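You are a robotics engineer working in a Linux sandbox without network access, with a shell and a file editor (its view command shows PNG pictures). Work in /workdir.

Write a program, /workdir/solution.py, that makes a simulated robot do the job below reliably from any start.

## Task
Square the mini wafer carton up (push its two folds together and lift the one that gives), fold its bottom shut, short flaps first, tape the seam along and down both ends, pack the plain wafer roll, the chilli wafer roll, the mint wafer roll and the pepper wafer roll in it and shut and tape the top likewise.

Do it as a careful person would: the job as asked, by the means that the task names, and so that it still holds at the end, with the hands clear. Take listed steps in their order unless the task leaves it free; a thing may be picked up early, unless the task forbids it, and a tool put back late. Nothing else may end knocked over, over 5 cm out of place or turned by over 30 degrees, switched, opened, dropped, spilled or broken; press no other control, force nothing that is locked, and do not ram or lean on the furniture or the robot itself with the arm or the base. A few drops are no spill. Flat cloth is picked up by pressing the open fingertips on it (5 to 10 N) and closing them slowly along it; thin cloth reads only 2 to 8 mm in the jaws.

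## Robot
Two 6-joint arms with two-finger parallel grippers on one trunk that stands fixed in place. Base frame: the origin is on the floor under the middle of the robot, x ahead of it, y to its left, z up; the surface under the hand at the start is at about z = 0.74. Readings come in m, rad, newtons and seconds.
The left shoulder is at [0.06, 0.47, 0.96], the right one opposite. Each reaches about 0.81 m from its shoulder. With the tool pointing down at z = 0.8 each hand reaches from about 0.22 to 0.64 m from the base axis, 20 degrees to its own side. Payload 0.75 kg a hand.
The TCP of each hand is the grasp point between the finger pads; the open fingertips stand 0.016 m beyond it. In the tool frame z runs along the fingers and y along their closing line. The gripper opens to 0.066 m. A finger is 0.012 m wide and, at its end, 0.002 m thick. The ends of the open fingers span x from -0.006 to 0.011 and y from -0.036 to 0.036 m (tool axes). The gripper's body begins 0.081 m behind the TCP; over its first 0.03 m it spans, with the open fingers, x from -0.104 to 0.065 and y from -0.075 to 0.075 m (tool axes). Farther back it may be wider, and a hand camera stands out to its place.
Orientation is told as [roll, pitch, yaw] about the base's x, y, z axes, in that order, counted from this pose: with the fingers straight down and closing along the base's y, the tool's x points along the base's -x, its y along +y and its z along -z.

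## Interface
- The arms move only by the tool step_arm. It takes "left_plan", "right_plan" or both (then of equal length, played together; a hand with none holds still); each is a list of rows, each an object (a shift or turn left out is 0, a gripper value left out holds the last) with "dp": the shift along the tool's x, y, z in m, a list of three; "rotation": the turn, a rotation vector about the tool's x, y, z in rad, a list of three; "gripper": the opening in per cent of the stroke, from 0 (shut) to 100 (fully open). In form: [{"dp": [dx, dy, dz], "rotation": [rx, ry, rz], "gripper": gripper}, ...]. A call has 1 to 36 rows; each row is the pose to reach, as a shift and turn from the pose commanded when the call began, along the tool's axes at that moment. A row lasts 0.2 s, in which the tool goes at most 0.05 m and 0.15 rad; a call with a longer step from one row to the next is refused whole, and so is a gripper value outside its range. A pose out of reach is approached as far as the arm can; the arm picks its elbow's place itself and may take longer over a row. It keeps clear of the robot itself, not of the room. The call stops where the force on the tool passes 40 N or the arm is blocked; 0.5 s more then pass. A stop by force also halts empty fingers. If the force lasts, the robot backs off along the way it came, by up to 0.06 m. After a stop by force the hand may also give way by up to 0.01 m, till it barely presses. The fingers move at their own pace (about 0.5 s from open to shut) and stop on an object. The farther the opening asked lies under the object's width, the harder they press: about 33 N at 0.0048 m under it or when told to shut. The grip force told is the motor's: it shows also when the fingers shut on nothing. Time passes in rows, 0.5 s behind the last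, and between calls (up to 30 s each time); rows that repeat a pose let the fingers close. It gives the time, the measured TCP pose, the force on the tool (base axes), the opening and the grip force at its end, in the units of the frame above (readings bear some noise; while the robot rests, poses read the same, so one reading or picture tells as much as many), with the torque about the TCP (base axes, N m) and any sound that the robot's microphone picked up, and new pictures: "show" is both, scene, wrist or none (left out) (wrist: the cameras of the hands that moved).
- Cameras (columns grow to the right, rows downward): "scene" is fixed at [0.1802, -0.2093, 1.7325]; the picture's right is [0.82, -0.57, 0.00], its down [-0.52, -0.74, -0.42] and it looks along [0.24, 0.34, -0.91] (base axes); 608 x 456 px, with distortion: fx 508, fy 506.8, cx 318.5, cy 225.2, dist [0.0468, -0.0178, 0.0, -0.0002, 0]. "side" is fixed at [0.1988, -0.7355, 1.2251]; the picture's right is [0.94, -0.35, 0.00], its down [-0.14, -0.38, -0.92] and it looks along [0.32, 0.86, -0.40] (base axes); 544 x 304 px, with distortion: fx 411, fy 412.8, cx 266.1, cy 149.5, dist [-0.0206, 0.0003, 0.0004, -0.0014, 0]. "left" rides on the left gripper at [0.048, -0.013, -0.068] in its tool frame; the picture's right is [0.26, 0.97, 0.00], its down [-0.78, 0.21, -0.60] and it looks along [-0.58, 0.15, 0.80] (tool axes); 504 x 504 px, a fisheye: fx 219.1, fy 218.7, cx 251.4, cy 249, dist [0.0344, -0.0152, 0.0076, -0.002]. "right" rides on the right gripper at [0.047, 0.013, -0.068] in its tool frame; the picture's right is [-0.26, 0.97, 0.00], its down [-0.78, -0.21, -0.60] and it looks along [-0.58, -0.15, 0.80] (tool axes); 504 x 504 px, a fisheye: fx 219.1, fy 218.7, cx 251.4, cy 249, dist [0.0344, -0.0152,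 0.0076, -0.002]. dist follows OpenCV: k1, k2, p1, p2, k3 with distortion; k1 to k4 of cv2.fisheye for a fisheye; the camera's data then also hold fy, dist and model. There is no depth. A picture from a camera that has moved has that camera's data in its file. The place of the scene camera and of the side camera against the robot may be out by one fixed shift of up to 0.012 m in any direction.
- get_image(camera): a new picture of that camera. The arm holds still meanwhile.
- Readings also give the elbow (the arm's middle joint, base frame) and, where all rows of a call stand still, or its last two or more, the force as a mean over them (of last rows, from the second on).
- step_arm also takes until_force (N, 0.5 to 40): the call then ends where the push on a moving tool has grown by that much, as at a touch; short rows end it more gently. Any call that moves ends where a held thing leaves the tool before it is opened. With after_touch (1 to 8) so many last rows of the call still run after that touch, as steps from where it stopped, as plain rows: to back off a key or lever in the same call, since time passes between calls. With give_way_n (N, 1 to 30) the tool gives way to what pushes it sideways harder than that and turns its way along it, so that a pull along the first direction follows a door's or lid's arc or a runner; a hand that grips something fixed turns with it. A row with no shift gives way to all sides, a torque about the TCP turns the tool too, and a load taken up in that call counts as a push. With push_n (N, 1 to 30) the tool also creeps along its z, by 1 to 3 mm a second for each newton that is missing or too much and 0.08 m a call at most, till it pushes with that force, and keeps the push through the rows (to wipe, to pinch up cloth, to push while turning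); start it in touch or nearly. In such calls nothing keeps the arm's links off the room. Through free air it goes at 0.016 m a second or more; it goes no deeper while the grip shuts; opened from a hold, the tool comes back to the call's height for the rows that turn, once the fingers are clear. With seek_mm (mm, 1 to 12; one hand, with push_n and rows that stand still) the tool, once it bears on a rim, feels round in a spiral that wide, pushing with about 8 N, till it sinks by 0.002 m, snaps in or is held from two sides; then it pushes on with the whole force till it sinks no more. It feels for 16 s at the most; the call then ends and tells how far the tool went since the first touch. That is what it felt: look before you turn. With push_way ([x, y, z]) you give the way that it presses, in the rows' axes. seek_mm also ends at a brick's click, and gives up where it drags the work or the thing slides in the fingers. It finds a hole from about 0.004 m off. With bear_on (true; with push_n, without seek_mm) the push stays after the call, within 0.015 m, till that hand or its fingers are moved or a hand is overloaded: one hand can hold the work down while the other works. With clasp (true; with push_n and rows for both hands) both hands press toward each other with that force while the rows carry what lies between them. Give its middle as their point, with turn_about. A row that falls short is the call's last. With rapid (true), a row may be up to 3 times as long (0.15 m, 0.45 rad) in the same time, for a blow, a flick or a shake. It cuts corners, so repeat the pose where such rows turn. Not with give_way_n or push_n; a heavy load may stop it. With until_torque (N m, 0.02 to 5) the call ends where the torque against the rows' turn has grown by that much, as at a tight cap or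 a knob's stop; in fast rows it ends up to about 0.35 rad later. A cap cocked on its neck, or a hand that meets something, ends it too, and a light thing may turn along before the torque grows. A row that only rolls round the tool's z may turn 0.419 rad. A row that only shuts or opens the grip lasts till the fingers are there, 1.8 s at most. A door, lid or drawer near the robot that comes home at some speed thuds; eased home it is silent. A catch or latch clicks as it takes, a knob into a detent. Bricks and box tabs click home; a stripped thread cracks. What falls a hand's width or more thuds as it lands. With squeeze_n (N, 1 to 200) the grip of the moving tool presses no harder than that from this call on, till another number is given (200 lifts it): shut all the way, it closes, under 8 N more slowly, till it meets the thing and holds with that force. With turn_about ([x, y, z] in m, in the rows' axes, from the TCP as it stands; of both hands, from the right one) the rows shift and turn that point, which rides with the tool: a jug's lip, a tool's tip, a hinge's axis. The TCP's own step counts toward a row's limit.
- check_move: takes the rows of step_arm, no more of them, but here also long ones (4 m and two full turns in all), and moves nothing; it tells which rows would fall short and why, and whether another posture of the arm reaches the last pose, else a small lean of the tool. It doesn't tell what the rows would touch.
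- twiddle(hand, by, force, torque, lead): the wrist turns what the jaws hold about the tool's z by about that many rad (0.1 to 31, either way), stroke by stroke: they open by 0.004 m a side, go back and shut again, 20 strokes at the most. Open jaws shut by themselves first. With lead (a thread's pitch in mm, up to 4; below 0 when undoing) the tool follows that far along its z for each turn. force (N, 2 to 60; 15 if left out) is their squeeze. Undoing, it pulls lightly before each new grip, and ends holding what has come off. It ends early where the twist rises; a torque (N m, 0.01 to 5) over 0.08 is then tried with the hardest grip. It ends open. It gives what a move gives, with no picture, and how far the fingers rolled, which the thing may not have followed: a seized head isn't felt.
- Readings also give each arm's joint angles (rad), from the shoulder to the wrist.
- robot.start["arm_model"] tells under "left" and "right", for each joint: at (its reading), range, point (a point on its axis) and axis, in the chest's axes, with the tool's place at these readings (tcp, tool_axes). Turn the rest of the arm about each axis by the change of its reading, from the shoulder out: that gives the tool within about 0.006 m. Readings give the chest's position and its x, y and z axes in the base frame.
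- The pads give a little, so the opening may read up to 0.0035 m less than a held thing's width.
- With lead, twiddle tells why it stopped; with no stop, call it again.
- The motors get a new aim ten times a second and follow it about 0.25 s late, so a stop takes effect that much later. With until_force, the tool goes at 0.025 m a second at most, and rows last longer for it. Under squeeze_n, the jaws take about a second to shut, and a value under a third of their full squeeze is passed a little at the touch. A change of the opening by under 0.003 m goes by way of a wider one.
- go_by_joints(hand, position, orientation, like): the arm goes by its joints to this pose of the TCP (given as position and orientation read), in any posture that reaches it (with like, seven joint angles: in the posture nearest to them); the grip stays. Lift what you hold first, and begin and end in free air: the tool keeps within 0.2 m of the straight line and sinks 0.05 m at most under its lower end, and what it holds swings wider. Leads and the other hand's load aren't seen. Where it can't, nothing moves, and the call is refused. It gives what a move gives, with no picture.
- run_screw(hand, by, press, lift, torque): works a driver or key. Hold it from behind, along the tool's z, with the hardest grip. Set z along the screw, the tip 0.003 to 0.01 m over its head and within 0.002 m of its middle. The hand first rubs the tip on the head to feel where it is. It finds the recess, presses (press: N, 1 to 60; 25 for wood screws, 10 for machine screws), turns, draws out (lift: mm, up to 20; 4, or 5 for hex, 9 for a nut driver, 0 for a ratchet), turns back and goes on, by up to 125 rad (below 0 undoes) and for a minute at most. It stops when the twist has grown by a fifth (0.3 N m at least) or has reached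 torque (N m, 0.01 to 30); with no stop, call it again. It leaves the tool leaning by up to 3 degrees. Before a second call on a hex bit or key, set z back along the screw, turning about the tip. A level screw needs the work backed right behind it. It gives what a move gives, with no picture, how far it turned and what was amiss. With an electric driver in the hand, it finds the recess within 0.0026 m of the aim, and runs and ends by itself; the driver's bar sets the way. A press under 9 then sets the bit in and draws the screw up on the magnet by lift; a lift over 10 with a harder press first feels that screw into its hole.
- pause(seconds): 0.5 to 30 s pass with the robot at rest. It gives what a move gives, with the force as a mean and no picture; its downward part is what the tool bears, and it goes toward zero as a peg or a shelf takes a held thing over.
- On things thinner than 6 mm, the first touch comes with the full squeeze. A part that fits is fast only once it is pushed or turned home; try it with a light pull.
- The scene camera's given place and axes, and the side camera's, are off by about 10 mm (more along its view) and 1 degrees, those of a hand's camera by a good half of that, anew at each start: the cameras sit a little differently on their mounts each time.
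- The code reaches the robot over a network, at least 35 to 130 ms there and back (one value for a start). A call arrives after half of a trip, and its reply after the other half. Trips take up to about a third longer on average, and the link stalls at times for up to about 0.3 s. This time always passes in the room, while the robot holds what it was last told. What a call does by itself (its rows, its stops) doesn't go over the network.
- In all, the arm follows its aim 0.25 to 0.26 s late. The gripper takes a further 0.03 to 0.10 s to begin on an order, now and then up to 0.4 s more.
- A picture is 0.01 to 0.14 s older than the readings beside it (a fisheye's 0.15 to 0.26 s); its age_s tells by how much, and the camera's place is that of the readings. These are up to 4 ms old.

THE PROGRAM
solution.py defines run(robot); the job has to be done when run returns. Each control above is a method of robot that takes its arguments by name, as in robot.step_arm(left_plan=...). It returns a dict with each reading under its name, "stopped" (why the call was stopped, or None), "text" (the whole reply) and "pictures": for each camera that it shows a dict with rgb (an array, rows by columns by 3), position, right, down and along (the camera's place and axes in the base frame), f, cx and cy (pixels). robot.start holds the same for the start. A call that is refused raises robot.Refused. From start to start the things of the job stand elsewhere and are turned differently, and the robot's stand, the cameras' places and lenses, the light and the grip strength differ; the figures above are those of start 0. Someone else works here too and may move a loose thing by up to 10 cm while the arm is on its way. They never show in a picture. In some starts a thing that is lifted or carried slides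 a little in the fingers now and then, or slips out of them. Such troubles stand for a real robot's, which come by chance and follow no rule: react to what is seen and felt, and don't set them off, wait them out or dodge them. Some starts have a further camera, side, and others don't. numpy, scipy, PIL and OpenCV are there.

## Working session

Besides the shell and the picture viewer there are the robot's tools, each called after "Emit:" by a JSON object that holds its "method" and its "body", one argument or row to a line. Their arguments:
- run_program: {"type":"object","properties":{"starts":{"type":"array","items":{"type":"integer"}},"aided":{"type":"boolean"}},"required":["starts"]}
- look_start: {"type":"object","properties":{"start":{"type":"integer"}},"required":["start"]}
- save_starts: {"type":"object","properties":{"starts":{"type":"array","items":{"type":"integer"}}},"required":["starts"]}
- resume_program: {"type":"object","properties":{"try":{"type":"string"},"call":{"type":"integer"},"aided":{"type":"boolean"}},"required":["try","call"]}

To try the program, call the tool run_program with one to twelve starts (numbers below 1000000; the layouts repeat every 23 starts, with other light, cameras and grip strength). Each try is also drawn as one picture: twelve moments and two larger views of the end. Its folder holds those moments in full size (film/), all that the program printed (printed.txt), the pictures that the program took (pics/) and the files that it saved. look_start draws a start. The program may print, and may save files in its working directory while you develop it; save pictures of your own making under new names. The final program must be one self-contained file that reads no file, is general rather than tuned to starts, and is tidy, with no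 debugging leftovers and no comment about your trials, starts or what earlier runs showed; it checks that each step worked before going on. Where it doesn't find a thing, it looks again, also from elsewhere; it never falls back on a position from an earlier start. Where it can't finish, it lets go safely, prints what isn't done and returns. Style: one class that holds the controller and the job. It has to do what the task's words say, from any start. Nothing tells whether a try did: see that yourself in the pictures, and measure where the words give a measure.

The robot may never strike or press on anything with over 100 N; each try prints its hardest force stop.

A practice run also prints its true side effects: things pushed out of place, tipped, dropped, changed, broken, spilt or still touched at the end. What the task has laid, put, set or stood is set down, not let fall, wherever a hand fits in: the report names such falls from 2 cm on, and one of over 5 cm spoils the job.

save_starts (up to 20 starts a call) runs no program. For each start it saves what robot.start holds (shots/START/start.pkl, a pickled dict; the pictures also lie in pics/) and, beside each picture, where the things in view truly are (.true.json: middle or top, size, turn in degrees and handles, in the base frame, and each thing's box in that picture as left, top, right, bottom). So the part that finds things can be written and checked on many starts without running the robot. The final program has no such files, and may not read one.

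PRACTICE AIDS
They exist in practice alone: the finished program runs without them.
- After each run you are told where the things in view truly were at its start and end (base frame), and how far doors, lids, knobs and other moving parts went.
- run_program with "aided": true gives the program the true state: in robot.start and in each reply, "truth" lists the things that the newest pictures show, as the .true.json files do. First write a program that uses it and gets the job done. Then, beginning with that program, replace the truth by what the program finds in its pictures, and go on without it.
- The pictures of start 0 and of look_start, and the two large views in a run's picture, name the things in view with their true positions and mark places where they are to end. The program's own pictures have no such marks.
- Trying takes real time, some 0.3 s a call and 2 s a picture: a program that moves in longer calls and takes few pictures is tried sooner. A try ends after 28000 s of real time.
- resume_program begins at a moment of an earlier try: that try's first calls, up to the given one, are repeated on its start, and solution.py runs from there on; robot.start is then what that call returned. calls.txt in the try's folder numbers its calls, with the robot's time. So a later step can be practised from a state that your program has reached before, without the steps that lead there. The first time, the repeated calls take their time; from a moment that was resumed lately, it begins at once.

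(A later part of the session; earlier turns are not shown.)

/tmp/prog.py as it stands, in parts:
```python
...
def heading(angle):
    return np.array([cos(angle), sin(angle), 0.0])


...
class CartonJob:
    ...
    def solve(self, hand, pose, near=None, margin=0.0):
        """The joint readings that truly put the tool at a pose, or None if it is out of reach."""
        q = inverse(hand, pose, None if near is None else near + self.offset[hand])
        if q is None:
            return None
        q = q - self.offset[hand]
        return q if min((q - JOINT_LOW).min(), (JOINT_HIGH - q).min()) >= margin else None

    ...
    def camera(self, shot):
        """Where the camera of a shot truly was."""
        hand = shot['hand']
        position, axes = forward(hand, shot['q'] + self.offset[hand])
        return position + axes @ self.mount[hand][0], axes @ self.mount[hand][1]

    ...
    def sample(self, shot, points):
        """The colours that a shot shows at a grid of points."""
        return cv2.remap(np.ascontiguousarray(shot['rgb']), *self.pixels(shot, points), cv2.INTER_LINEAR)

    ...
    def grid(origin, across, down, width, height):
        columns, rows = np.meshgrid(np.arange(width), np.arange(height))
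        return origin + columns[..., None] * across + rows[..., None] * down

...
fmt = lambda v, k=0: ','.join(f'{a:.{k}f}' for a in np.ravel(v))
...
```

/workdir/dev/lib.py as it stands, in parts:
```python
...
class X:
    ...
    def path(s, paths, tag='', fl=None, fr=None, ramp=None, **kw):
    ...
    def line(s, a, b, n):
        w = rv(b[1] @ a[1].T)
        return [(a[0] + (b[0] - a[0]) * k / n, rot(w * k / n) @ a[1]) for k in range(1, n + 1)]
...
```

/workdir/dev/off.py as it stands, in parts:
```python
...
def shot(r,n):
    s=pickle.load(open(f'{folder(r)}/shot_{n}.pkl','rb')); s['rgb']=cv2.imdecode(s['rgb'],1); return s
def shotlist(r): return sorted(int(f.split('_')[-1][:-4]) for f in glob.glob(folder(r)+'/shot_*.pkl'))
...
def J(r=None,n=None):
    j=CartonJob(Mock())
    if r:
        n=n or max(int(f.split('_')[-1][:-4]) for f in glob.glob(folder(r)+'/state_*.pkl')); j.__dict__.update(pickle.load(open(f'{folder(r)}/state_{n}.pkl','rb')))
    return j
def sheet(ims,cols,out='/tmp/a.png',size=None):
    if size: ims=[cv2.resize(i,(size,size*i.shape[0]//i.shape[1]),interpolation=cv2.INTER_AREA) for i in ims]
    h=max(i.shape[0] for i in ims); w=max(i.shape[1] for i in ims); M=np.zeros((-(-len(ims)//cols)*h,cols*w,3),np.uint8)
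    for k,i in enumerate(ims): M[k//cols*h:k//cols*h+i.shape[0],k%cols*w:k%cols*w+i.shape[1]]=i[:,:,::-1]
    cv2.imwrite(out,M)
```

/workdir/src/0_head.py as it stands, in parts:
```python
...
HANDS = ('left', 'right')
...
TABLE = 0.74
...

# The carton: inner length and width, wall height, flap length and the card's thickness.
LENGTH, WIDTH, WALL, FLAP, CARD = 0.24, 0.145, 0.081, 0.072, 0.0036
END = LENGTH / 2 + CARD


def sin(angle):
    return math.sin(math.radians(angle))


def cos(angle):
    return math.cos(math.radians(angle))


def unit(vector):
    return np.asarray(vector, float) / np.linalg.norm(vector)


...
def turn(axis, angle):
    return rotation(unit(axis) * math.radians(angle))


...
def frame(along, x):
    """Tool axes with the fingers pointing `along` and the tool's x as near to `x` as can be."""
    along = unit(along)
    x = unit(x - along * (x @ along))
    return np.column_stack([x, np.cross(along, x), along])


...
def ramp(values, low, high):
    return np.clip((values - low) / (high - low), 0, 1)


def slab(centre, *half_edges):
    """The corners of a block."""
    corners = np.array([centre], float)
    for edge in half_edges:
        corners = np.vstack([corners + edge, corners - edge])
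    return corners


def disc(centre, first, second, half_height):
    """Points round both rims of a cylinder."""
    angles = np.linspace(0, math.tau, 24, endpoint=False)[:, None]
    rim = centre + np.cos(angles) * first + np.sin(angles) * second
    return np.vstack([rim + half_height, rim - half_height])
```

View /tmp/a.png

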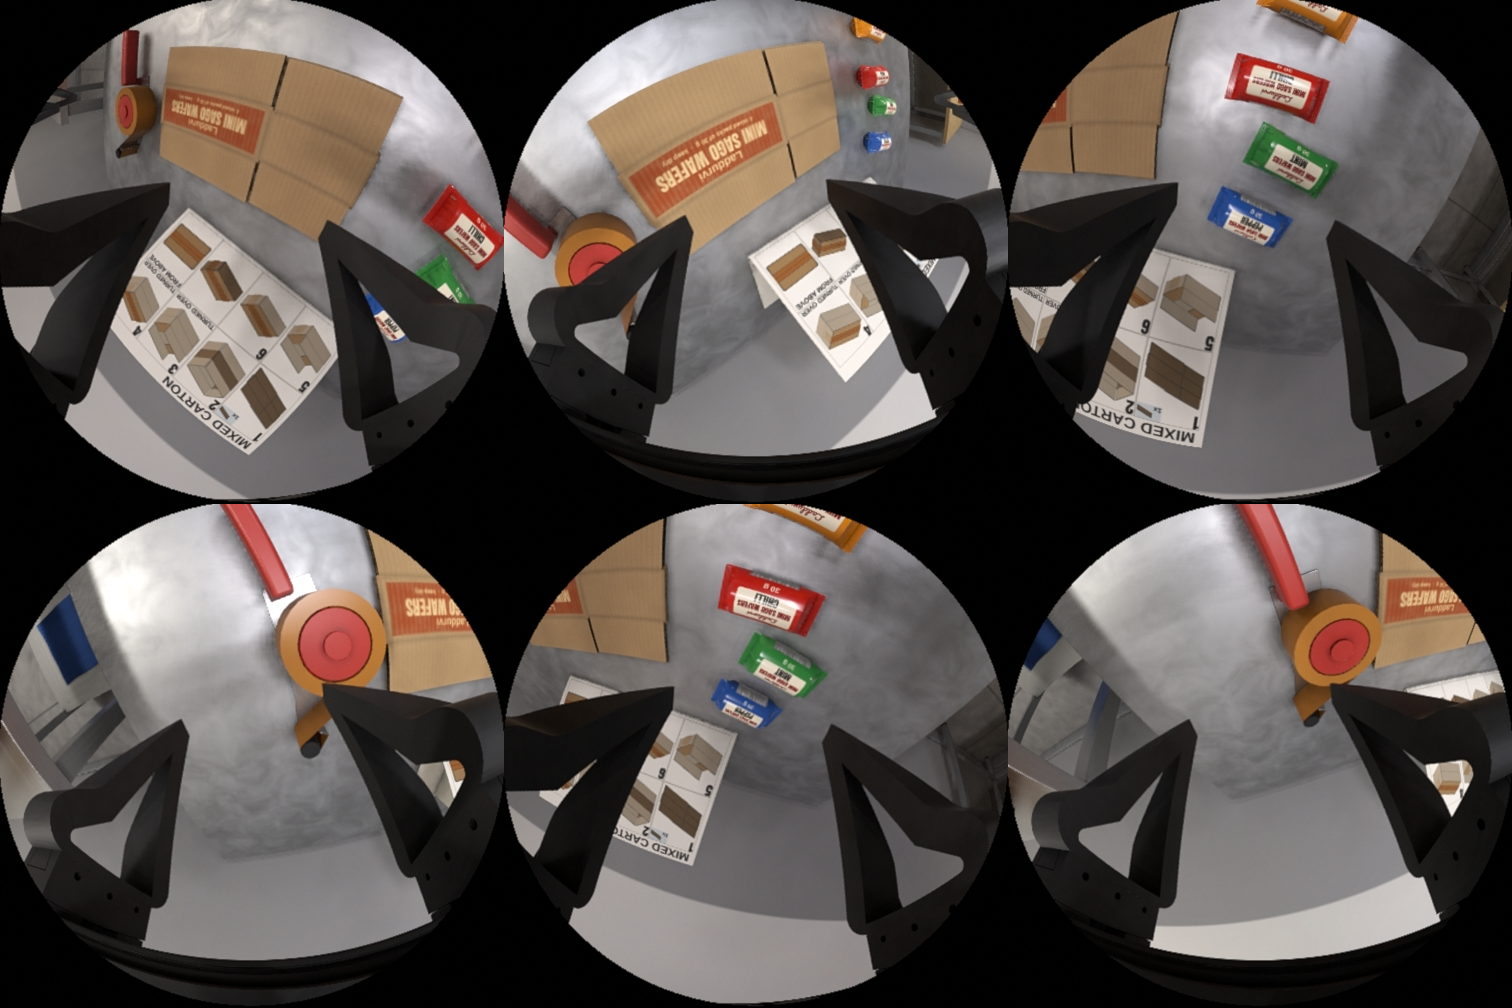

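```bash
cd /workdir && cat > /tmp/a.py <<'E'
import sys; sys.path.insert(0,'dev')
from off import *
ims=[]
for r,n,z in (('064_start0',42,0.795),('064_start0',46,0.795),('064_start0',42,0.78),('064_start0',46,0.78),('064_start5',42,0.78),('064_start5',37,0.769)):
    j=J(r,35); s=shot(r,n); T=shot(r,42)['T']['red tape gun']; h=np.array(T['handles'][0]); a=heading(T['yaw']); b=np.cross(Z,a); h[2]=z
    im=j.sample(s,j.grid(h-a*0.08+b*0.11,a/2000,-b/2000,700,340))
    for k in range(0,700,40): cv2.line(im,(k,0),(k,6 if k!=160 else 340),(0,255,0),1)
    for k in range(20,340,40): cv2.line(im,(0,k),(6 if k!=220 else 700,k),(0,255,0),1)
    ims.append(im); print(j.camera(s)[0],h)
sheet(ims,2)
E
python /tmp/a.py; cat dev/lib.py | sed -n 1,200p
```

```text
[ 0.4199 -0.3794  1.0002] [ 0.295 -0.359  0.795]
[ 0.3172 -0.4086  0.9765] [ 0.295 -0.359  0.795]
[ 0.4199 -0.3794  1.0002] [ 0.295 -0.359  0.78 ]
[ 0.3172 -0.4086  0.9765] [ 0.295 -0.359  0.78 ]
[ 0.421  -0.3792  0.9996] [ 0.295 -0.409  0.78 ]
[0.3499 0.1535 1.0186] [ 0.295 -0.409  0.769]
import math, time, json, pickle, os
import numpy as np, cv2
from scipy.spatial.transform import Rotation as Rot, Slerp
np.set_printoptions(precision=4, suppress=True, linewidth=160)
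R0 = np.diag([-1.0, 1.0, -1.0])
def rpy(r, p, y): return Rot.from_euler('xyz', [r, p, y]).as_matrix() @ R0
def rpyd(r, p, y): return rpy(*np.radians([r, p, y]))
def to_rpy(R): return Rot.from_matrix(R @ R0.T).as_euler('xyz')
def unit(v): v = np.array(v, float); return v / np.linalg.norm(v)
def frame(z, x=None, y=None):
    z = unit(z)
    if x is not None:
        x = unit(np.array(x, float) - z * np.dot(x, z)); y = np.cross(z, x)
    else:
        y = unit(np.array(y, float) - z * np.dot(y, z)); x = np.cross(y, z)
    return np.column_stack([x, y, z])
def rv(R): return Rot.from_matrix(R).as_rotvec()
def rot(v): return Rot.from_rotvec(np.array(v, float)).as_matrix()
HANDS = ('left', 'right')

UP, FORE, HANDLEN, BEND = 0.3059, 0.3, 0.1997, 0.1974
QLO = np.array([-3.054, -1.815, 0.035, -3.054, -1.832, -3.054]); QHI = np.array([3.054, 1.221, 3.106, 3.054, 2.199, 3.054])
SH = np.array([0.06, -0.47, 0.96]); MIR = np.diag([1.0, -1.0, 1.0])
def Rz(a): c, s = math.cos(a), math.sin(a); return np.array([[c, -s, 0], [s, c, 0], [0, 0, 1.0]])
def Ry(a): c, s = math.cos(a), math.sin(a); return np.array([[c, 0, s], [0, 1.0, 0], [-s, 0, c]])
def Rx(a): c, s = math.cos(a), math.sin(a); return np.array([[1.0, 0, 0], [0, c, -s], [0, s, c]])
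def fk(h, q, full=False):
    el = SH + Rz(q[0]) @ Ry(q[1] + BEND)[:, 2] * UP
    F = Rz(q[0]) @ Ry(q[1] + q[2]); w = el + F[:, 2] * FORE
    R = F @ Rz(q[3]) @ Ry(q[4]) @ Rz(q[5]); p = w + R[:, 2] * HANDLEN
    if h == 'left': p, R, el, w = MIR @ p, MIR @ R @ MIR, MIR @ el, MIR @ w
    return (p, R, el, w) if full else (p, R)
def ik(h, p, R, near=None, flip=None):
    p = np.array(p, float)
    if h == 'left': p, R = MIR @ p, MIR @ R @ MIR
    w = p - R[:, 2] * HANDLEN - SH; d = np.linalg.norm(w)
    c = (d * d - UP * UP - FORE * FORE) / (2 * UP * FORE)
    if c > 1: return None
    e = math.acos(c); q0 = math.atan2(w[1], w[0])
    a = math.atan2(math.hypot(w[0], w[1]), w[2]) - math.atan2(FORE * math.sin(e), UP + FORE * c)
    W = (Rz(q0) @ Ry(a + e)).T @ R
    q4 = math.acos(np.clip(W[2, 2], -1, 1)); q3 = math.atan2(W[1, 2], W[0, 2]); q5 = math.atan2(W[2, 1], -W[2, 0])
    wrap = lambda v: (v + math.pi) % (2 * math.pi) - math.pi
    S = [np.array([q0, a - BEND, e + BEND, q3, q4, q5]), np.array([q0, a - BEND, e + BEND, wrap(q3 + math.pi), -q4, wrap(q5 + math.pi)])]
    if near is None: return S[1 if flip else 0]
    for q in S: q[3:] = near[3:] + wrap(q[3:] - near[3:])
    return min(S, key=lambda q: np.abs(q - near).sum())
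def margin(q): return -1 if q is None else min((q - QLO).min(), (QHI - q).min())
def jac(h, q):
    p, R = fk(h, q); J = np.zeros((6, 6))
    for j in range(6):
        d = np.zeros(6); d[j] = 1e-5; p2, R2 = fk(h, q + d); J[:3, j] = (p2 - p) / 1e-5; J[3:, j] = rv(R2 @ R.T) / 1e-5
    return J
def lag(q, way):
    g = UP * math.sin(q[1] + BEND) + 0.6 * FORE * math.sin(q[1] + q[2]) + 0.01
    up = np.array([3.2, 1.2 - 14 * g, 3.4, 3, 3.5, 3.3]); dn = np.array([-2.9, -15 - 82 * g, -13.6, -3, -3.7, -3.3])
    return ((up + dn) / 2 + way * (up - dn) / 2) / 1000
KJ=np.array([150,230,220,55,75,10.0])
class X:
    strict = True
    def __init__(s, robot):
        s.r = robot; s.last = robot.start; s.n = 0; s.moved = HANDS
        s.raw = {h: s.meas(h) for h in HANDS}; s.cmd = dict(s.raw)
        s.ff = {h: np.zeros(3) for h in HANDS}; s.qd = {h: s.q(h) for h in HANDS}; s.way = {h: np.zeros(6) for h in HANDS}
    def save(s): return {k: getattr(s, k) for k in ('raw', 'cmd', 'qd', 'way')}
    def mark(s, name): pickle.dump((s.n, s.save()), open(f'mark_{name}.pkl', 'wb')); print('MARK', name, s.n)
    def meas(s, h): return np.array(s.last[h + '_position']), rpy(*s.last[h + '_orientation'])
    def q(s, h): return np.delete(np.array(s.last[h + '_joint angles']), 2)
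    def sync(s, h):
        s.raw[h] = s.meas(h); s.cmd[h] = s.meas(h); s.qd[h] = s.q(h); s.ff[h] = np.zeros(3)
    def rep(s, tag='', hands=None):
        L = s.last; o = f"#{s.n} {tag}" + (f" STOP={L['stopped'][:90]}" if L['stopped'] else '')
        for h in hands or s.moved:
            p, R = s.meas(h); cp, cR = s.cmd[h]
            f = lambda v, k: ','.join(f'{a:.{k}f}' for a in v)
            o += f" |{h[0]} {f(p*1000,0)} e={f((p-cp)*1000,0)} eR={f(np.degrees(rv(R@cR.T)),0)} F={f(L.get(h+'_mean force', L[h+'_wrist_force']),0)} g={L[h+'_finger_gap']*1000:.1f}/{L[h+'_finger_force']:.0f}"
        extra = [l for l in L['text'].split('\n') if l and not l.startswith(('left_', 'right_', 'chest', 'time', 'left joints', 'right joints', 'stops so far', 'stopped'))]
        if extra: o += '\n   T: ' + ' | '.join(extra)[:400]
        print(o)
    def log(s, tag):
        L = s.last
        with open('log.jsonl', 'a') as f:
            f.write(json.dumps({'n': s.n, 'tag': tag, 't': L['time'], 'stop': L['stopped'], **{h: {'q': s.q(h).tolist(), 'qd': s.qd[h].tolist(), 'way': s.way[h].tolist(), 'ff': s.ff[h].tolist(), 'raw': [s.raw[h][0].tolist(), s.raw[h][1].tolist()], 'F': L[h + '_wrist_force'], 'M': L[h + '_moment'], 'g': L[h + '_finger_gap'], 'gf': L[h + '_finger_force']} for h in HANDS}}) + '\n')
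    def path(s, paths, tag='', fl=None, fr=None, ramp=None, **kw):
        F0 = dict(s.ff); F1 = {h: F0[h] if f is None else np.array(f, float) for h, f in (('left', fl), ('right', fr))}; s.ff = dict(F1)
        n = max(len(v) for v in paths.values()); s.moved = list(paths); rows = []
        st = {h: (s.raw[h], s.cmd[h], s.qd[h], s.way[h], None) for h in paths}
        for k in range(n):
            nx = {}; m = 1
            for h, P in paths.items():
                e = P[min(k, len(P) - 1)]; q0 = st[h][2]; q = ik(h, e[0], e[1], q0)
                if margin(q) < 0 or np.abs(q - q0).max() > 0.7:
                    raise RuntimeError(f'reach {tag} {h} row {k}/{n} p={e[0]} q={q} from {q0}')
                way = np.clip(st[h][3] + (q - q0) / 0.002, -1, 1); f = F0[h] + (F1[h] - F0[h]) * min(1, (k + 1) / (ramp or n)); raw = fk(h, q + lag(q, way) + (jac(h, q)[:3].T @ f / KJ if f.any() else 0))
                nx[h] = (raw, (np.array(e[0]), e[1]), q, way, e[2] if len(e) > 2 else None)
                m = max(m, math.ceil(np.linalg.norm(raw[0] - st[h][0][0]) / 0.049), math.ceil(np.linalg.norm(rv(raw[1] @ st[h][0][1].T)) / 0.147))
            sub = {h: s.line(st[h][0], nx[h][0], m) for h in paths}
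            for j in range(m): rows.append({h: (sub[h][j],) + nx[h][1:] for h in paths})
            st = nx
        for a in range(0, len(rows), 36):
            args = {}; chunk = rows[a:a + 36]
            for h in paths:
                p0, Ra = s.raw[h]; out = []
                for r in chunk:
                    (p, R), g = r[h][0], r[h][4]
                    row = {'dp': [float(v) for v in Ra.T @ (p - p0)], 'rotation': [float(v) for v in rv(Ra.T @ R)]}
                    if g is not None: row['gripper'] = float(g)
                    out.append(row)
                args[h + '_plan'] = out; s.raw[h], s.cmd[h], s.qd[h], s.way[h] = chunk[-1][h][:4]
            s.last = s.r.step_arm(**args, **kw); s.n += 1
            if s.last['stopped']:
                s.rep(tag)
                for h in paths: s.sync(h)
                s.log(tag)
                return s.last
        s.log(tag)
        if tag: s.rep(tag)
        elif 'heard' in s.last['text']: print(f'#{s.n}', [l for l in s.last['text'].split('\n') if 'heard' in l])
        return s.last
    def line(s, a, b, n):
        w = rv(b[1] @ a[1].T)
        return [(a[0] + (b[0] - a[0]) * k / n, rot(w * k / n) @ a[1]) for k in range(1, n + 1)]
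    def go(s, left=None, right=None, v=0.03, w=0.1, gl=None, gr=None, hold=0, tag='', rows=1, **kw):
        T = {}
        for h, t, g in (('left', left, gl), ('right', right, gr)):
            if t is None and g is None: continue
            if t is None: t = (None, None)
            if isinstance(t, tuple): t = [t]
            cur = s.cmd[h]; L = []
            for e in t:
                cur = (cur[0] if e[0] is None else np.array(e[0], float), cur[1] if e[1] is None else e[1]); L.append(cur)
            T[h] = L
        m = max(len(L) for L in T.values()); P = {h: [] for h in T}; cur = {h: s.cmd[h] for h in T}
        for k in range(m):
            nx = {h: L[min(k, len(L) - 1)] for h, L in T.items()}
            n = max(max(rows, math.ceil(np.linalg.norm(nx[h][0] - cur[h][0]) / v - 1e-6), math.ceil(np.linalg.norm(rv(nx[h][1] @ cur[h][1].T)) / w)) for h in T)
            for h in T: P[h] += s.line(cur[h], nx[h], n)
            cur = nx
        for h, g in (('left', gl), ('right', gr)):
            if h in P: P[h] = [(p, R, g) for p, R in P[h] + [P[h][-1]] * hold]
        kw.setdefault('ramp', max(1, max(len(v) for v in P.values()) - hold))
        return s.path(P, tag=tag, **kw)
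    def by(s, left=None, right=None, **kw):
        return s.go(left=None if left is None else (s.cmd['left'][0] + left, None), right=None if right is None else (s.cmd['right'][0] + right, None), **kw)
    def swing(s, left=None, right=None, gl=None, gr=None, hold=0, tag='', flip=None, **kw):
        Q = {}
        for h, t in (('left', left), ('right', right)):
            if t is None: continue
            b = ik(h, t[0], t[1], flip=flip)
            if margin(b) < 0: raise RuntimeError(f'reach {tag} {h} {b}')
            Q[h] = (s.qd[h], b)
        n = 2
        while True:
            P = {h: [fk(h, a + (b - a) * k / n) for k in range(n + 1)] for h, (a, b) in Q.items()}
            if all(np.linalg.norm(u[0] - v[0]) < 0.045 and np.linalg.norm(rv(u[1].T @ v[1])) < 0.14 for L in P.values() for u, v in zip(L, L[1:])) and max(np.abs(a - b).max() for a, b in Q.values()) / n < 0.25: break
            n += 1
        G = {'left': gl, 'right': gr}
        return s.path({h: [(p, R, G[h]) for p, R in L[1:] + [L[-1]] * hold] for h, L in P.items()}, tag=tag, **kw)
    def joints(s, h, p, R, tag='', flip=None):
        q = ik(h, p, R, flip=flip); way = np.sign(q - s.q(h)); raw = fk(h, q + lag(q, way))
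        s.last = s.r.go_by_joints(hand=h, position=[float(v) for v in raw[0]], orientation=[float(v) for v in to_rpy(raw[1])], like=[float(v) for v in np.insert(q, 2, 0)])
        s.cmd[h] = (np.array(p, float), R); s.raw[h] = raw; s.qd[h] = q; s.way[h] = way; s.n += 1; s.moved = [h]; s.log(tag)
        if tag: s.rep(tag)
    def pic(s, *cams):
        out = {}
        for c in cams:
            r = s.r.get_image(camera=c); s.n += 1; out[c] = r['pictures'][c]; s.img = r
        return out
    def truth(s, tag='', cams=('scene', 'side'), show=('C',)):
        T = {}
        for c in cams:
            r = s.r.get_image(camera=c); s.n += 1
            L = r.get('truth', []); L = L['things'] if isinstance(L, dict) else L
            for t in L: T[t['name'].replace('mini wafer carton', 'C')] = t
        s.T = T
        a = lambda n: f"{T[n]['now']:g}" if n in T else '?'
        o = f"#{s.n} {tag} walls r/b/l " + '/'.join(a(f'C {w} wall') for w in ('right', 'back', 'left'))
        for e in ('bottom', 'top'): o += f" {e} f/b/l/r " + '/'.join(a(f'C {w} {e} flap') for w in ('front', 'back', 'left', 'right'))
        for n in show:
            if n in T: t = T[n]; o += f" | {n} {t.get('centre', t.get('top'))} yaw {t.get('yaw')} tilt {t.get('tilt')}"
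        print(o)
        with open('truth.jsonl', 'a') as f: f.write(json.dumps({'n': s.n, 'tag': tag, 'T': T}) + '\n')
        return T

def tipto(tip, R): return (np.array(tip,float) - R[:,2]*0.016, R)
def sd(a): return math.sin(math.radians(a))
def cd(a): return math.cos(math.radians(a))

Z = np.array([0, 0, 1.0]); EX = np.array([1.0, 0, 0]); EY = np.array([0, 1.0, 0])
def resume(x, blob):
    import base64
    n, st = pickle.loads(base64.b64decode(blob)); x.n = n
    for k, v in st.items(): setattr(x, k, v)
def gunpose(P,u,psi,ag=0.04,gam=0):
    u=unit(u); a=-Z*cd(psi)-u*sd(psi); b=-u*cd(psi)+Z*sd(psi); c=np.cross(a,b)
    return np.array(P)-(0.231-ag)*a+0.030*b,frame(-c*cd(gam)+a*sd(gam),y=b)
def guntruth(x,cams=('right',)):
    for c in cams:
        r=x.r.get_image(camera=c); x.n+=1; L=r.get('truth',[]); L=L['things'] if isinstance(L,dict) else L
        for t in L:
```

View /tmp/a.png

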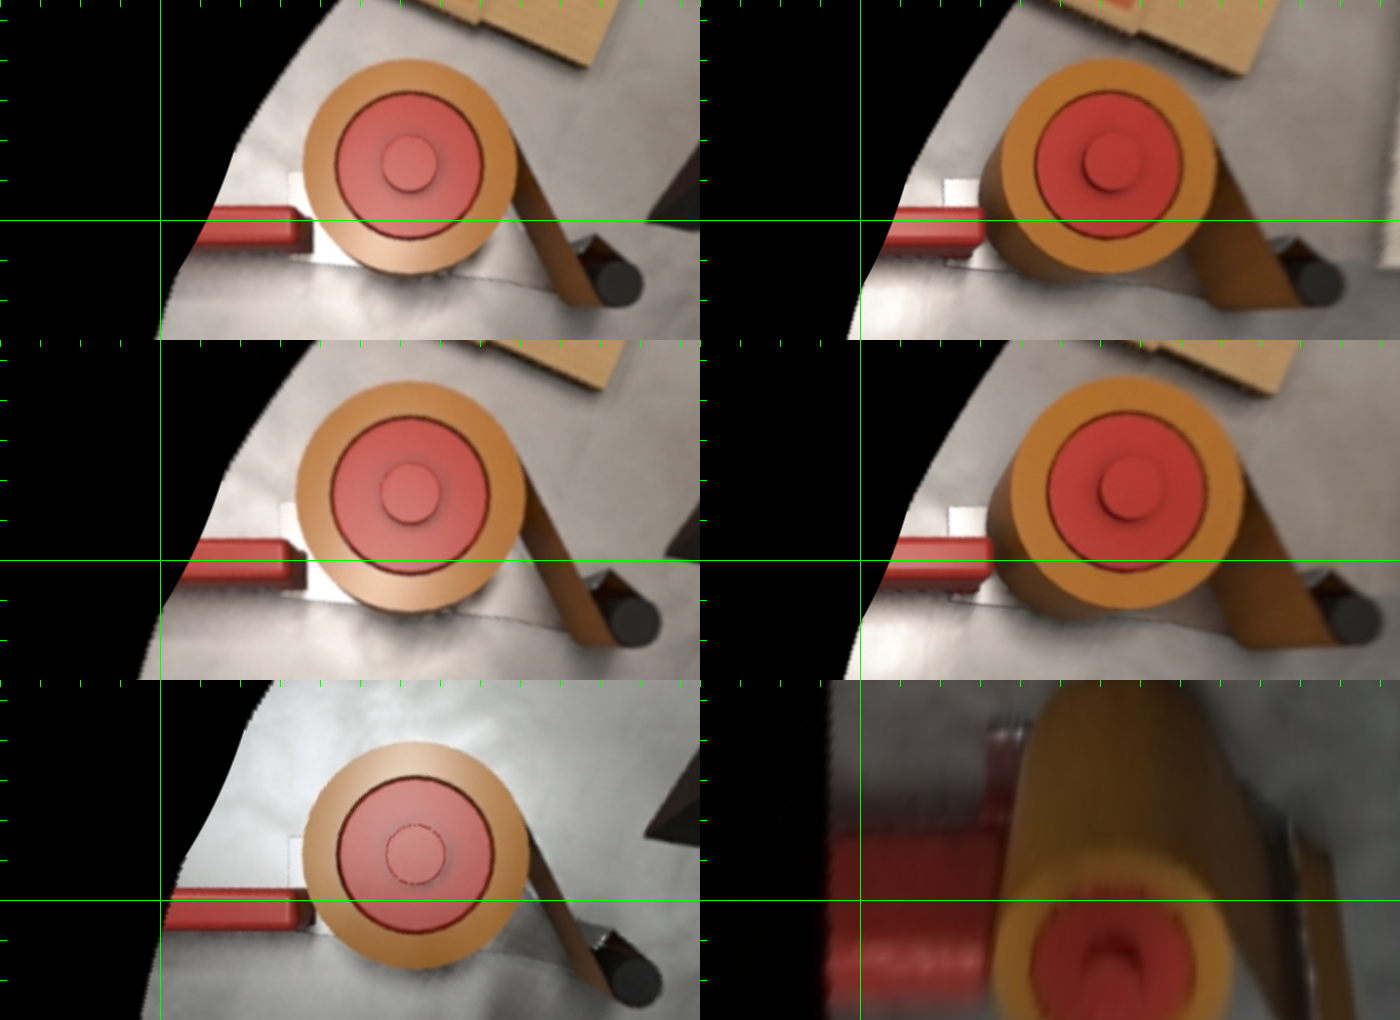

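```bash
cd /workdir && sed -n 200,260p dev/lib.py; cat dev/e061.py | head -60; cat dev/e062.py | head -70
```

```text
        for t in L:
            if 'tape' in t['name'] and (c==cams[0] or 'gun' not in t['name']): print('  ',c,*[v for k,v in t.items() if k not in ('box','size')], 'psi', round(-11.2-math.degrees(math.atan2(t['handles'][0][0]-t['centre'][0],t['handles'][0][2]-t['centre'][2])),1) if 'handles' in t else '')
def tool(t): return frame([0,sd(t),-cd(t)], x=[-1,0,0])
def poke(xc,y,t,g,z=0.74):
    s=np.sign(t); t=abs(t); w=g/2+0.002
    return tipto([xc,y-s*w*cd(t),z+w*sd(t)],tool(s*t))
def boxpose(T):
    c=np.array(T['C']['centre']); b=np.array(T['C back wall']['centre']); yaw=T['C']['yaw']
    return (c+b)/2,yaw
def az(a): return np.array([cd(a), sd(a), 0.0])
def boxc(T, near=150):
    c=np.array(T['C']['centre']); yaw=T['C']['yaw']; ex=az(yaw); n=np.cross(Z,ex)
    ref=T['C inside']['top'] if 'C inside' in T else T['C back wall']['centre']
    if n@(np.array(ref)-c)<0: n=-n
    th=[T[k]['now'] if 'back' not in k else 180-T[k]['now'] for k in ('C right wall','C left wall','C back wall') if k in T]; th=th[0] if th else 90
    C=c+0.074*(cd(th)*ex+sd(th)*n); C[2]=c[2]+0.035 if c[2]>0.82 else c[2]+0.041
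    return C,(yaw-near+90)%180-90+near
def endpose(C,a,side,th,tau,rho,g,tip,outer=False):
    e=az(a); w=az(a-90); X=-side*e
    w1=w*cd(tau)+Z*sd(tau); Z1=Z*cd(tau)-w*sd(tau)
    z=X*sd(th)-Z1*cd(th); up=X*cd(th)+Z1*sd(th); o=w1*cd(rho)+up*sd(rho); R=frame(z,x=up*cd(rho)-w1*sd(rho))
    P=C-X*(0.122-tip[0])+w*(0.074-tip[1])+Z*tip[2]
    return tipto(P+o*(g/2+0.001)*(-1 if outer else 1),R)
def gpath(x,fn,keys,n=3,**kw):
    K=[np.array(k,float) for k in keys]; L=[K[0]]+[a+(b-a)*j/n for a,b in zip(K,K[1:]) for j in range(1,n+1)]+[K[-1]]*kw.pop('hold',1)
    return x.path({h:[fn(h,k) for k in L] for h in kw.pop('hands',HANDS)},**kw)
def rimpose(C,a,side,th,tau,rho,g,s,u,z):
    e=az(a); w=az(a-90); X=-side*e
    w1=w*cd(tau)+Z*sd(tau); Z1=Z*cd(tau)-w*sd(tau)
    d=X*sd(th)-Z1*cd(th); up=X*cd(th)+Z1*sd(th); o=w1*cd(rho)+up*sd(rho); R=frame(d,x=up*cd(rho)-w1*sd(rho))
    P=C-X*(0.122-s)+w*(0.074-u)+Z*(0.002+z)
    return tipto(P+d*0.036+R[:,0]*0.0108+o*(g/2+0.0117),R)
def straddle(C,a,side,flap,tau,g,s=0,u=0.05,z=0,th=67):
    return rimpose(C,a if flap>0 else a+180,side*flap,th,tau,0,g,s,u,z)+(g/0.066*100,)
def gunmeas(x,cam='side',C=None,u=None):
    r=x.r.get_image(camera=cam); x.n+=1; L=r.get('truth',[]); L=L['things'] if isinstance(L,dict) else L
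    t=[t for t in L if 'gun' in t['name']][0]; p,R=x.meas('right'); H=np.array(t['handles'][0]); d=np.array(t['centre'])-H
    ex=[q for q in L if 'tape' in q['name'] and 'gun' not in q['name']]
    if ex: print(ex)
    b=-R[:,1]; a=unit(d-0.017*b); tw=0
    if u is not None:
        c=unit(np.cross(d,b)); c*=np.sign(c@np.cross(Z,u)); d=unit(d); n=np.cross(c,d); n*=np.sign(n@b); a=d*cd(10.3)-n*sd(10.3); b2=d*sd(10.3)+n*cd(10.3); tw=math.degrees(math.asin(a@b)); b=b2
    P=H+0.231*a-0.030*b
    if C is not None: print('   roller s,l,z',np.round(1000*np.array([(P-C)@u,(P-C)@np.cross(Z,u),P[2]-C[2]])),'psi %.0f lat %.0f twist %.1f'%(math.degrees(math.atan2(-a@u,-a[2])),math.degrees(math.asin(a@np.cross(Z,u))),tw),'M',x.last['right_moment'])
    return R.T@(P-p),R.T@np.column_stack([a,b,np.cross(a,b)])
def gunat(G,P,u,psi):
    a=-Z*cd(psi)-u*sd(psi); b=-u*cd(psi)+Z*sd(psi); R=np.column_stack([a,b,np.cross(a,b)])@G[1].T
    return P-R@G[0],R
def run(robot):
    x = X(robot); resume(x,BLOB); mock=x.r.__class__.__name__=='Mock'
    C,a=np.array([0.375,-0.085,0.8965]),142; u=az(a); r=0.015; W=Z*3.4; w=az(a-90)
    G=(np.array([0.1354,0.0276,0.1509]),np.array([[0.6268,-0.0018,0.7792],[-0.0028,-1,0],[0.7791,-0.0022,-0.6268]]))
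    g=lambda s,z,psi: gunat(G,C+u*s+Z*z,u,psi)
    x.by(left=[0.0,0.05,0.08],fl=[0,0,0],ramp=1); x.by(left=[0.0,0.12,0.05])
    x.go(right=[g(0.19,0.06,15),g(0.05,0.10,10),g(-0.17,0.08,0)],v=0.03)
    H=np.array([0.295,-0.409,0.769]); Gp=H+0.04*az(10)+[-0.004,0,0]; RG=rpyd(0,0,184)
    arc=lambda t:(Gp+az(4)*0.2*(1-cd(t))+Z*0.2*sd(t),RG)
    x.swing(right=(arc(50)[0]+Z*0.08,RG))
    x.go(right=arc(50),v=0.015); 
    x.go(right=[arc(t) for t in (40,30,20,10)]+[(Gp-Z*0.003,RG)],v=0.012,fr=[0,0,0],hold=1)
    x.go(gr=70,hold=2); x.by(right=[0,0,0.12]); x.by(right=[0,0,0.10],gr=0)
    C0,a0=C,142; C1,a1=np.array([0.40,-0.04,0.8965]),86
    OFF={'left':np.array([0.005,0.004,0.002]),'right':np.array([-0.004,0,0])}
    def f(h,k):
        t,gap,z=k; C=C0+(C1-C0)*t; a=a0+(a1-a0)*t; sg=1 if h=='left' else -1
        at=(134-44*t) if h=='left' else (114-24*t)
        return tipto(C+OFF[h]+sg*az(a)*(0.124+gap)+Z*z,frame(-sg*az(at)*sd(27)-Z*cd(27),x=-Z if h=='left' else Z))+(0,)
    for h in HANDS: x.joints(h,*f(h,[0,0.03,0.09])[:2])
    gpath(x,f,[[0,0.03,0.09],[0,0.025,-0.03],[0,-0.002,-0.03]],n=5)
    gpath(x,f,[[0,-0.002,-0.03],[1,-0.002,-0.03]],n=16)
    gpath(x,f,[[1,-0.002,-0.03],[1,0.03,-0.025]],n=4); T=x.truth()
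    C,a=(C1.copy(),90) if mock else boxc(T,90); print(C,a)
    C[2]=0.74; u=az(a); OFF['left']=np.array([0.01,0.008,0.004])
    def f(h,k):
        el,roll,gap,z=k; sg=1 if h=='left' else -1
        R=rot(u*math.radians(roll))@frame(-sg*u,x=Z); R=rot(np.cross(Z,-sg*u)*math.radians(el))@R
        return tipto(C+OFF[h]+sg*u*(0.1236+gap)+Z*z,R)+(0,)
    z0=0.1565-0.062; r0=float(os.environ.get('R0',-90)); r1=float(os.environ.get('R1',90))
    for h in HANDS: x.joints(h,*f(h,[40,r0,0.05,z0+0.03])[:2])
    gpath(x,f,[[40,r0,0.05,z0+0.03],[35,r0,0.02,z0],[35,r0,0.001,z0]],n=5)
    gpath(x,f,[[35,r0,0.001,z0]]*2,fl=-u*10,fr=u*10,tag='clasp')
    gpath(x,f,[[35,r0,0.001,z0],[12,r0,0.001,0.16]],n=6,tag='lift'); x.truth(cams=('side',))
    for k in range(3):
        gpath(x,f,[[12,r0+(r1-r0)*k/3,0.001,0.16],[12,r0+(r1-r0)*(k+1)/3,0.001,0.16]],n=10,tag=f'roll{k}'); x.truth(cams=('side',))
def run(robot):
    x = X(robot); resume(x,BLOB); mock=x.r.__class__.__name__=='Mock'
    C0,a=np.array([0.3939,-0.0335,0.74]),87; C=np.array([0.36,0.015,0.74]); u=az(a)
    OFF={'left':np.array([0.01,0.008,0.004]),'right':np.array([-0.004,0,0])}
    def f(h,k):
        el,t,gap,z=k; sg=1 if h=='left' else -1
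        R=rot(u*math.radians(90))@frame(-sg*u,x=Z); R=rot(np.cross(Z,-sg*u)*math.radians(el))@R
        return tipto(C0+(C-C0)*t+OFF[h]+sg*u*(0.1236+gap)+Z*z,R)+(0,)
    gpath(x,f,[[12,0,0.001,0.16],[35,1,0.001,0.09],[42,1,0.001,0.056]],n=6,tag='down'); x.truth(cams=('side',))
    gpath(x,f,[[42,1,0.001,0.056],[42,1,0.025,0.06]],n=3,fl=[0,0,0],fr=[0,0,0],ramp=1)
    x.by(left=[0,0.02,0.15],right=[0,-0.05,0.15]); T=x.truth()
    C,a=(C,90) if mock else boxc(T,90); C[2]=0.74; print(C,a); u=az(a); d=az(a-90)
    def hold(P,d): return P+d*0.022+Z*0.007,frame(-Z*cd(20)+d*sd(20),x=-d)
    at=lambda s,z=0: hold(C+OFF['left']*[1,1,0]+d*0.005+u*s+Z*(0.037+z),d)
    for k,(n,P,S) in enumerate((('plain',(0.25,0.27),[-0.035]),('chilli',(0.336,0.262),[0.033,-0.037,0.038]),('mint',(0.422,0.27),[-0.027,0.037,-0.037]),('pepper',(0.508,0.262),[0.028]))):
        P=np.array([*P,0.765]); g=lambda z: hold(P+Z*z,EY)
        if k==0: x.joints('left',*g(0.12))
        else: x.swing(left=g(0.17))
        x.go(left=g(0.08),gl=100,hold=1); x.pic('left'); x.go(left=g(0),v=0.02,hold=1); x.go(gl=0,hold=4,squeeze_n=12,tag='grip')
        x.go(left=g(0.18)); x.swing(left=at(S[0],0.17)); x.pic('left')
        x.go(left=at(S[0],0),v=0.02,hold=1,tag='in')
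        if len(S)>1: x.go(left=[at(s,0) for s in S[1:]],v=0.012,hold=1)
        x.go(gl=90,hold=2); x.go(left=at(S[-1],0.16),v=0.025)
        T=x.truth(cams=('left','scene')); print({n[:3]:t['centre'] for n,t in T.items() if 'roll' in n})
```

```bash
cd /workdir && cat > src/3_find.py <<'E'

    # ------------------------------------------------------------------ finding the things

    @staticmethod
    def box_frame(box):
        """The carton's middle and its axes: along it, from its near to its far wall, and toward its lower flaps."""
        along = heading(box['yaw'])
        across = turn(along, box['roll']) @ Z
        height = box['z'] if box['roll'] else TABLE + CARD + WIDTH / 2 * sin(box['shear'])
        return np.array([box['x'], box['y'], height]), np.column_stack([along, across, np.cross(along, across)])

    def box_walls(self, box):
        """For each wall: its middle, the way along it and the way out of the carton."""
        centre, axes = self.box_frame(box)
        along, slant = axes[:, 0], axes[:, 1] * sin(box['shear']) - axes[:, 0] * cos(box['shear'])
        walls = {}
        for name, reach, edge in (('near', -slant * WIDTH, along), ('far', slant * WIDTH, along),
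                                  ('left', along * LENGTH, slant), ('right', -along * LENGTH, slant)):
            out = unit(reach - edge * (reach @ edge))
            walls[name] = centre + (reach + out * CARD) / 2, edge, out
        return walls

    def box_slabs(self, box):
        down, slabs = self.box_frame(box)[1][:, 2], []
        for name, (middle, edge, out) in self.box_walls(box).items():
            half, hinge = (WIDTH / 2, SHORT_HINGE) if name in HANDS else (LENGTH / 2, LONG_HINGE)
            slabs.append(slab(middle, edge * half, out * CARD / 2, down * hinge))
            for way, angle in ((-down, box[name]), (down, box['lower'])):
                flap = way * cos(angle) - out * sin(angle)
                slabs.append(slab(middle + way * hinge + flap * FLAP / 2, edge * (half - 0.003), flap * FLAP / 2,
                                  np.cross(edge, flap) * CARD / 2))
        return slabs

    @staticmethod
    def gun_frame(gun):
        """The middle of the gun's handle and its axes: toward the nose, toward the roll and along the roll's axle."""
        axes = turn(Z, gun['yaw']) @ turn(Y, gun['pitch']) @ turn(X, gun['roll'])
        return np.array([gun['x'], gun['y'], gun['z']]), axes

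    def gun_parts(self, gun):
        origin, axes = self.gun_frame(gun)
        return [(origin + part @ axes.T, colour) for part, colour in GUN_PARTS]

    def tints(self, shot, points):
        """Hue and saturation at a grid of points, and where the picture is light enough to tell them."""
        rgb = self.sample(shot, points)
        red, yellow = np.moveaxis(-np.diff(np.log(rgb + 8.0), axis=-1) - self.white[shot['hand']], -1, 0)
        lit = cv2.erode((rgb.max(axis=-1) > 52).astype(np.uint8), np.ones((3, 3), np.uint8))
        return np.degrees(np.arctan2(yellow, red)), np.hypot(red, yellow), lit

    def shares(self, shot, points, colours):
        """How much of each colour a grid of points shows, and where no other thing is in the way."""
        hue, saturation, lit = self.tints(shot, points)
        shares = []
        for colour in colours:
            low, high, pale, full = COLOURS[colour]
            shares.append(((hue - low) % 360 < high - low) * ramp(saturation, pale, full))
        shares = np.stack(shares, axis=-1).astype(np.float32)
        foreign = ((saturation > 0.3) & (shares.max(axis=-1) == 0)).astype(np.uint8)
        return shares, lit * (1 - cv2.dilate(foreign, np.ones((3, 3), np.uint8))).astype(np.float32)

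    def fit(self, shots, parts_of, guess, spread, sizes=(60, 120, 240)):
        """Fit a model's outline to the shots. `parts_of(state)` lists convex parts with their colours, and `spread`
        tells how far the free entries of the state may be off. Gives the state and the share of the outline that fits."""
        state, names = dict(guess), list(spread)
        prior = np.array([spread[name] for name in names])
        colours = sorted({colour for _, colour in parts_of(state)})

        def corners(candidate):
            return np.vstack([part for part, _ in parts_of(candidate)])

        def smooth(image):
            return cv2.GaussianBlur(image, (0, 0), 1.6).reshape(*image.shape[:2], -1)

        def drawn(candidate, place, axes, focal, size):
            canvas = np.zeros((3 * size, 3 * size, 3), np.uint8)
            for part, colour in sorted(parts_of(candidate), key=lambda p: -np.linalg.norm(p[0].mean(axis=0) - place)):
                local = (part - place) @ axes
                spots = (local[:, :2] / np.maximum(local[:, 2:], 0.03) * focal + size / 2) * 3 + 1
                cv2.fillConvexPoly(canvas, cv2.convexHull(np.round(spots * 16).astype(np.int32)),
                                   (np.eye(3)[colours.index(colour)] * 255).tolist(), shift=4)
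            small = cv2.resize(canvas, (size, size), interpolation=cv2.INTER_AREA)
            return smooth(small[..., :len(colours)].astype(np.float32) / 255)

        for size in sizes:
            points = corners(state)
            centre = (points.max(axis=0) + points.min(axis=0)) / 2
            radius = np.linalg.norm(points - centre, axis=1).max() * (1.1 + 20 / size)
            nudges = [2 * radius / size / np.abs(corners({**state, name: state[name] + 1e-4}) - points).max() * 1e-4
                      for name in names]
            views = []
            for shot in shots:
                place = self.camera(shot)[0]
                axes, focal = frame(centre - place, X), size / 2 * np.linalg.norm(centre - place) / radius
                fine = 480 // size
                step = axes[:, :2].T / focal / fine
                rays = self.grid(place + axes[:, 2] - step.sum(axis=0) * (240 + (fine - 1) / 2), *step, 480, 480)
                shares, known = self.shares(shot, rays, colours)
                shares, known = (cv2.resize(image, (size, size), interpolation=cv2.INTER_AREA)
                                 for image in (shares * known[..., None], known))
                known = smooth(known)
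                views.append(((place, axes, focal, size), smooth(shares) / (known + 1e-3), ramp(known, 0.6, 0.95)))
            for _ in range(6):
                normal = np.diag(np.append(prior, 0.5) ** -2)
                slope = np.append([guess[name] - state[name] for name in names] / prior ** 2, 0)
                fitting = shown = 1e-9
                for view, seen, known in views:
                    model = drawn(state, *view)
                    band = (model > 0.03) & (model < 0.97)
                    miss, edge = (seen - model)[band], (model * (1 - model))[band]
                    columns = [((drawn({**state, name: state[name] + nudge}, *view)
                                 - drawn({**state, name: state[name] - nudge}, *view)) / (2 * nudge))[band]
                               for name, nudge in zip(names, nudges)] + [edge]
                    weight = (known * (0.02 + smooth(seen * (1 - seen))))[band] / (1 + (miss / 0.35) ** 2)
                    columns = np.array(columns)
                    normal += columns * weight @ columns.T * 20
                    slope += columns @ (weight * miss) * 20
                    edge = edge * np.broadcast_to(known, band.shape)[band] * (edge > 0.2)
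                    fitting, shown = fitting + edge @ (np.abs(miss) < 0.3), shown + edge.sum()
                steps = np.linalg.solve(normal, slope)[:-1] / nudges
                for name, nudge, change in zip(names, nudges, np.clip(steps, -3, 3)):
                    state[name] += change * nudge
                if np.abs(steps).max() < 0.1:
                    break
        return state, fitting / shown

    def patches(self, shots, colour, height):
        """Patches of a colour on a level plane, the largest first, each as its middle, length, width and heading."""
        plane = np.array([0.12, -0.62, height]), X * 0.002, Y * 0.002, 310, 590
        found, seen = 0, 1e-6
        for shot in shots:
            points = self.grid(*plane)
            shares, known = self.shares(shot, points, [colour])
            toward = self.camera(shot)[0] - points
            weight = self.tints(shot, points)[2] * (toward[..., 2] / np.linalg.norm(toward, axis=-1)) ** 8
            found, seen = found + shares[..., 0] * weight, seen + weight
        mask = cv2.morphologyEx((found / seen > 0.5).astype(np.uint8), cv2.MORPH_OPEN, np.ones((2, 2), np.uint8), anchor=(0, 0))
        mask = cv2.morphologyEx(mask, cv2.MORPH_CLOSE, np.ones((7, 7), np.uint8))
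        patches = []
        for contour in cv2.findContours(mask, cv2.RETR_EXTERNAL, cv2.CHAIN_APPROX_SIMPLE)[0]:
            middle, sides, angle = cv2.minAreaRect(contour)
            patches.append((plane[0] + np.array(middle) @ plane[1:3], max(sides) * 0.002, min(sides) * 0.002,
                            (angle + 90 * (sides[1] > sides[0])) % 180))
        return sorted(patches, key=lambda patch: -patch[1] * patch[2])
E
python - <<'E'
import re
p='/workdir/src/0_head.py'; s=open(p).read()
s=s.replace('''LENGTH, WIDTH, WALL, FLAP, CARD = 0.24, 0.145, 0.081, 0.072, 0.0036
END = LENGTH / 2 + CARD
''','''LENGTH, WIDTH, FLAP, CARD = 0.24, 0.145, 0.073, 0.0036
LONG_HINGE, SHORT_HINGE = 0.041, 0.037
END = LENGTH / 2 + CARD

# Colours: the range of hue, and the saturations at which a pixel begins to count and counts in full.
COLOURS = {'card': (24, 100, 0.12, 0.26), 'red': (-30, 24, 0.14, 0.3), 'plain': (50, 95, 0.75, 1.0),
           'chilli': (-15, 24, 0.4, 0.8), 'mint': (110, 175, 0.25, 0.55), 'pepper': (190, 260, 0.22, 0.45)}
''').replace("# The carton: inner length and width, wall height, flap length and the card's thickness.","# The carton: inner length and width, flap length, the card's thickness, and the hinges' heights over its middle.")
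s=s.rstrip('\n')+'''


# The tape gun in its own frame: handle, roll, hub and the tape's run to the roller.
GUN_PARTS = [(slab(X * 0.001, X * 0.066, Y * 0.011, Z * 0.016), 'red'),
             (disc(np.array([0.125, 0.028, 0.001]), X * 0.053, Y * 0.053, Z * 0.025), 'card'),
             (disc(np.array([0.125, 0.028, 0.026]), X * 0.037, Y * 0.037, Z * 0.001), 'red'),
             (slab(np.array([0.196, 0.004, 0.001]), np.array([0.023, -0.047, 0]), Z * 0.024), 'card')]


'''
open(p,'w').write(s)
E
cat > /tmp/a.py <<'E'
import sys,time; sys.path.insert(0,'dev')
from off import *
for st in (0,1,3,4,5,6):
    r=f'064_start{st}'; j=J(r,35); S=[shot(r,n) for n in shotlist(r)]; T={}
    for s in S: T.update(s['T'])
    cal=S[:14]; t=time.time()
    P=j.patches(cal,'card',0.75); p=P[0]
    C=T['C']; u=heading(C['yaw']+180); c=np.array(C['centre'])-u*0.0725
    box=dict(x=p[0][0],y=p[0][1],z=0,yaw=p[3],roll=0,shear=2,lower=0,near=0,far=0,left=0,right=0)
    b,a=j.fit(S[14:16],lambda b:[(s,'card') for s in j.box_slabs(b)],box,dict(x=.03,y=.03,yaw=8))
    print(st,'patch',fmt((p[0]-c)[:2]*1000),fmt(p[1:3],3),'%.0f'%(p[3]-C['yaw']-180),'fit',fmt((np.array([b['x'],b['y']])-c[:2])*1000,1),'%.1f'%(b['yaw']-C['yaw']-180),'%.2f'%a,'t %.1f'%(time.time()-t))
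    G=T['red tape gun']; h=np.array(G['handles'][0])
    print('   red',[(fmt((p[0]-h)[:2]*1000),fmt(np.array(p[1:3])*1000),round(p[3])) for p in j.patches(cal,'red',0.79)[:4]])
    g,a=j.fit([S[17],S[19]],j.gun_parts,dict(x=h[0]+.015,y=h[1]-.01,z=h[2],yaw=15,pitch=0,roll=0),dict(x=.03,y=.03,yaw=8))
    print('   gun',fmt((j.gun_frame(g)[0]-h)*1000,1),'%.1f %.2f'%(g['yaw'],a))
    o=''
    for n in ('plain','chilli','mint','pepper'):
        R=T[n+' wafer roll']; p=[p for p in j.patches(cal,n,0.765) if p[0][1]>0][0]
        o+=f" | {fmt((p[0]-R['centre'])[:2]*1000)} {fmt(np.array(p[1:3])*1000)} {p[3]-R['yaw']-180:.0f}"
    print('  ',o)
E
python /tmp/a.py
```

```text
0 patch -9,-2 0.386,0.230 -0 fit -6.1,0.2 -0.1 1.00 t 1.1
   red [('-5,13', '131,48', 14), ('115,48', '74,71', 117), ('-3,626', '97,52', 87), ('123,713', '46,12', 99)]
   gun -0.1,-0.8,0.0 10.2 0.86
    | -9,-29 46,40 -91 | -9,-2 100,50 2 | -9,-0 102,50 0 | -5,-4 102,63 0
1 patch 6,-83 0.567,0.267 8 fit -2.9,0.0 0.1 0.99 t 1.1
   red [('41,637', '112,60', 90), ('-6,10', '127,47', 12), ('117,47', '72,72', 90), ('-59,647', '49,13', 83)]
   gun -0.1,0.5,0.0 9.5 0.79
    | -9,-29 47,39 87 | -5,0 100,50 1 | -4,2 105,54 1 | -3,-2 102,61 1
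3 patch -0,-5 0.386,0.232 -0 fit 1.8,-1.2 -0.3 1.00 t 1.0
   red [('23,665', '116,60', 90), ('-2,15', '131,53', 11), ('122,42', '74,74', 90), ('123,701', '49,11', 83)]
   gun 4.5,-0.6,0.0 9.6 0.88
    | 7,-28 47,47 -99 | -1,-2 101,51 -0 | 0,-3 102,52 -0 | 3,-4 104,60 -0
4 patch -3,-3 0.386,0.230 -0 fit -0.9,-0.1 -0.4 1.00 t 1.0
   red [('-3,16', '133,58', 15), ('24,682', '98,62', 99), ('121,45', '72,72', 90), ('113,715', '48,11', 83)]
   gun 3.3,-0.2,0.0 9.6 0.82
    | 1,-27 48,44 -94 | -3,-1 102,51 -0 | -3,-1 102,51 -0 | 0,-2 107,62 -3
5 patch 0,-5 0.387,0.229 -0 fit 0.2,-3.4 0.2 1.00 t 0.9
   red [('1,12', '128,49', 7), ('38,664', '98,53', 91), ('122,42', '70,66', 90), ('137,681', '49,12', 98)]
   gun 3.0,-3.7,0.0 9.3 0.81
    | 6,-28 48,48 -8 | 2,-3 102,51 -1 | 2,-4 102,52 -1 | 6,-4 102,62 0
6 patch -0,-4 0.386,0.232 -0 fit 1.3,-0.5 -0.7 0.98 t 1.0
   red [('47,679', '116,56', 90), ('-1,12', '134,48', 10), ('125,49', '76,73', 159), ('-53,654', '38,3', 86)]
   gun 5.4,0.7,0.0 9.6 0.86
    | -3,-29 47,43 86 | -1,-3 100,52 0 | 1,-3 103,57 1 | 2,-4 107,60 -2
```

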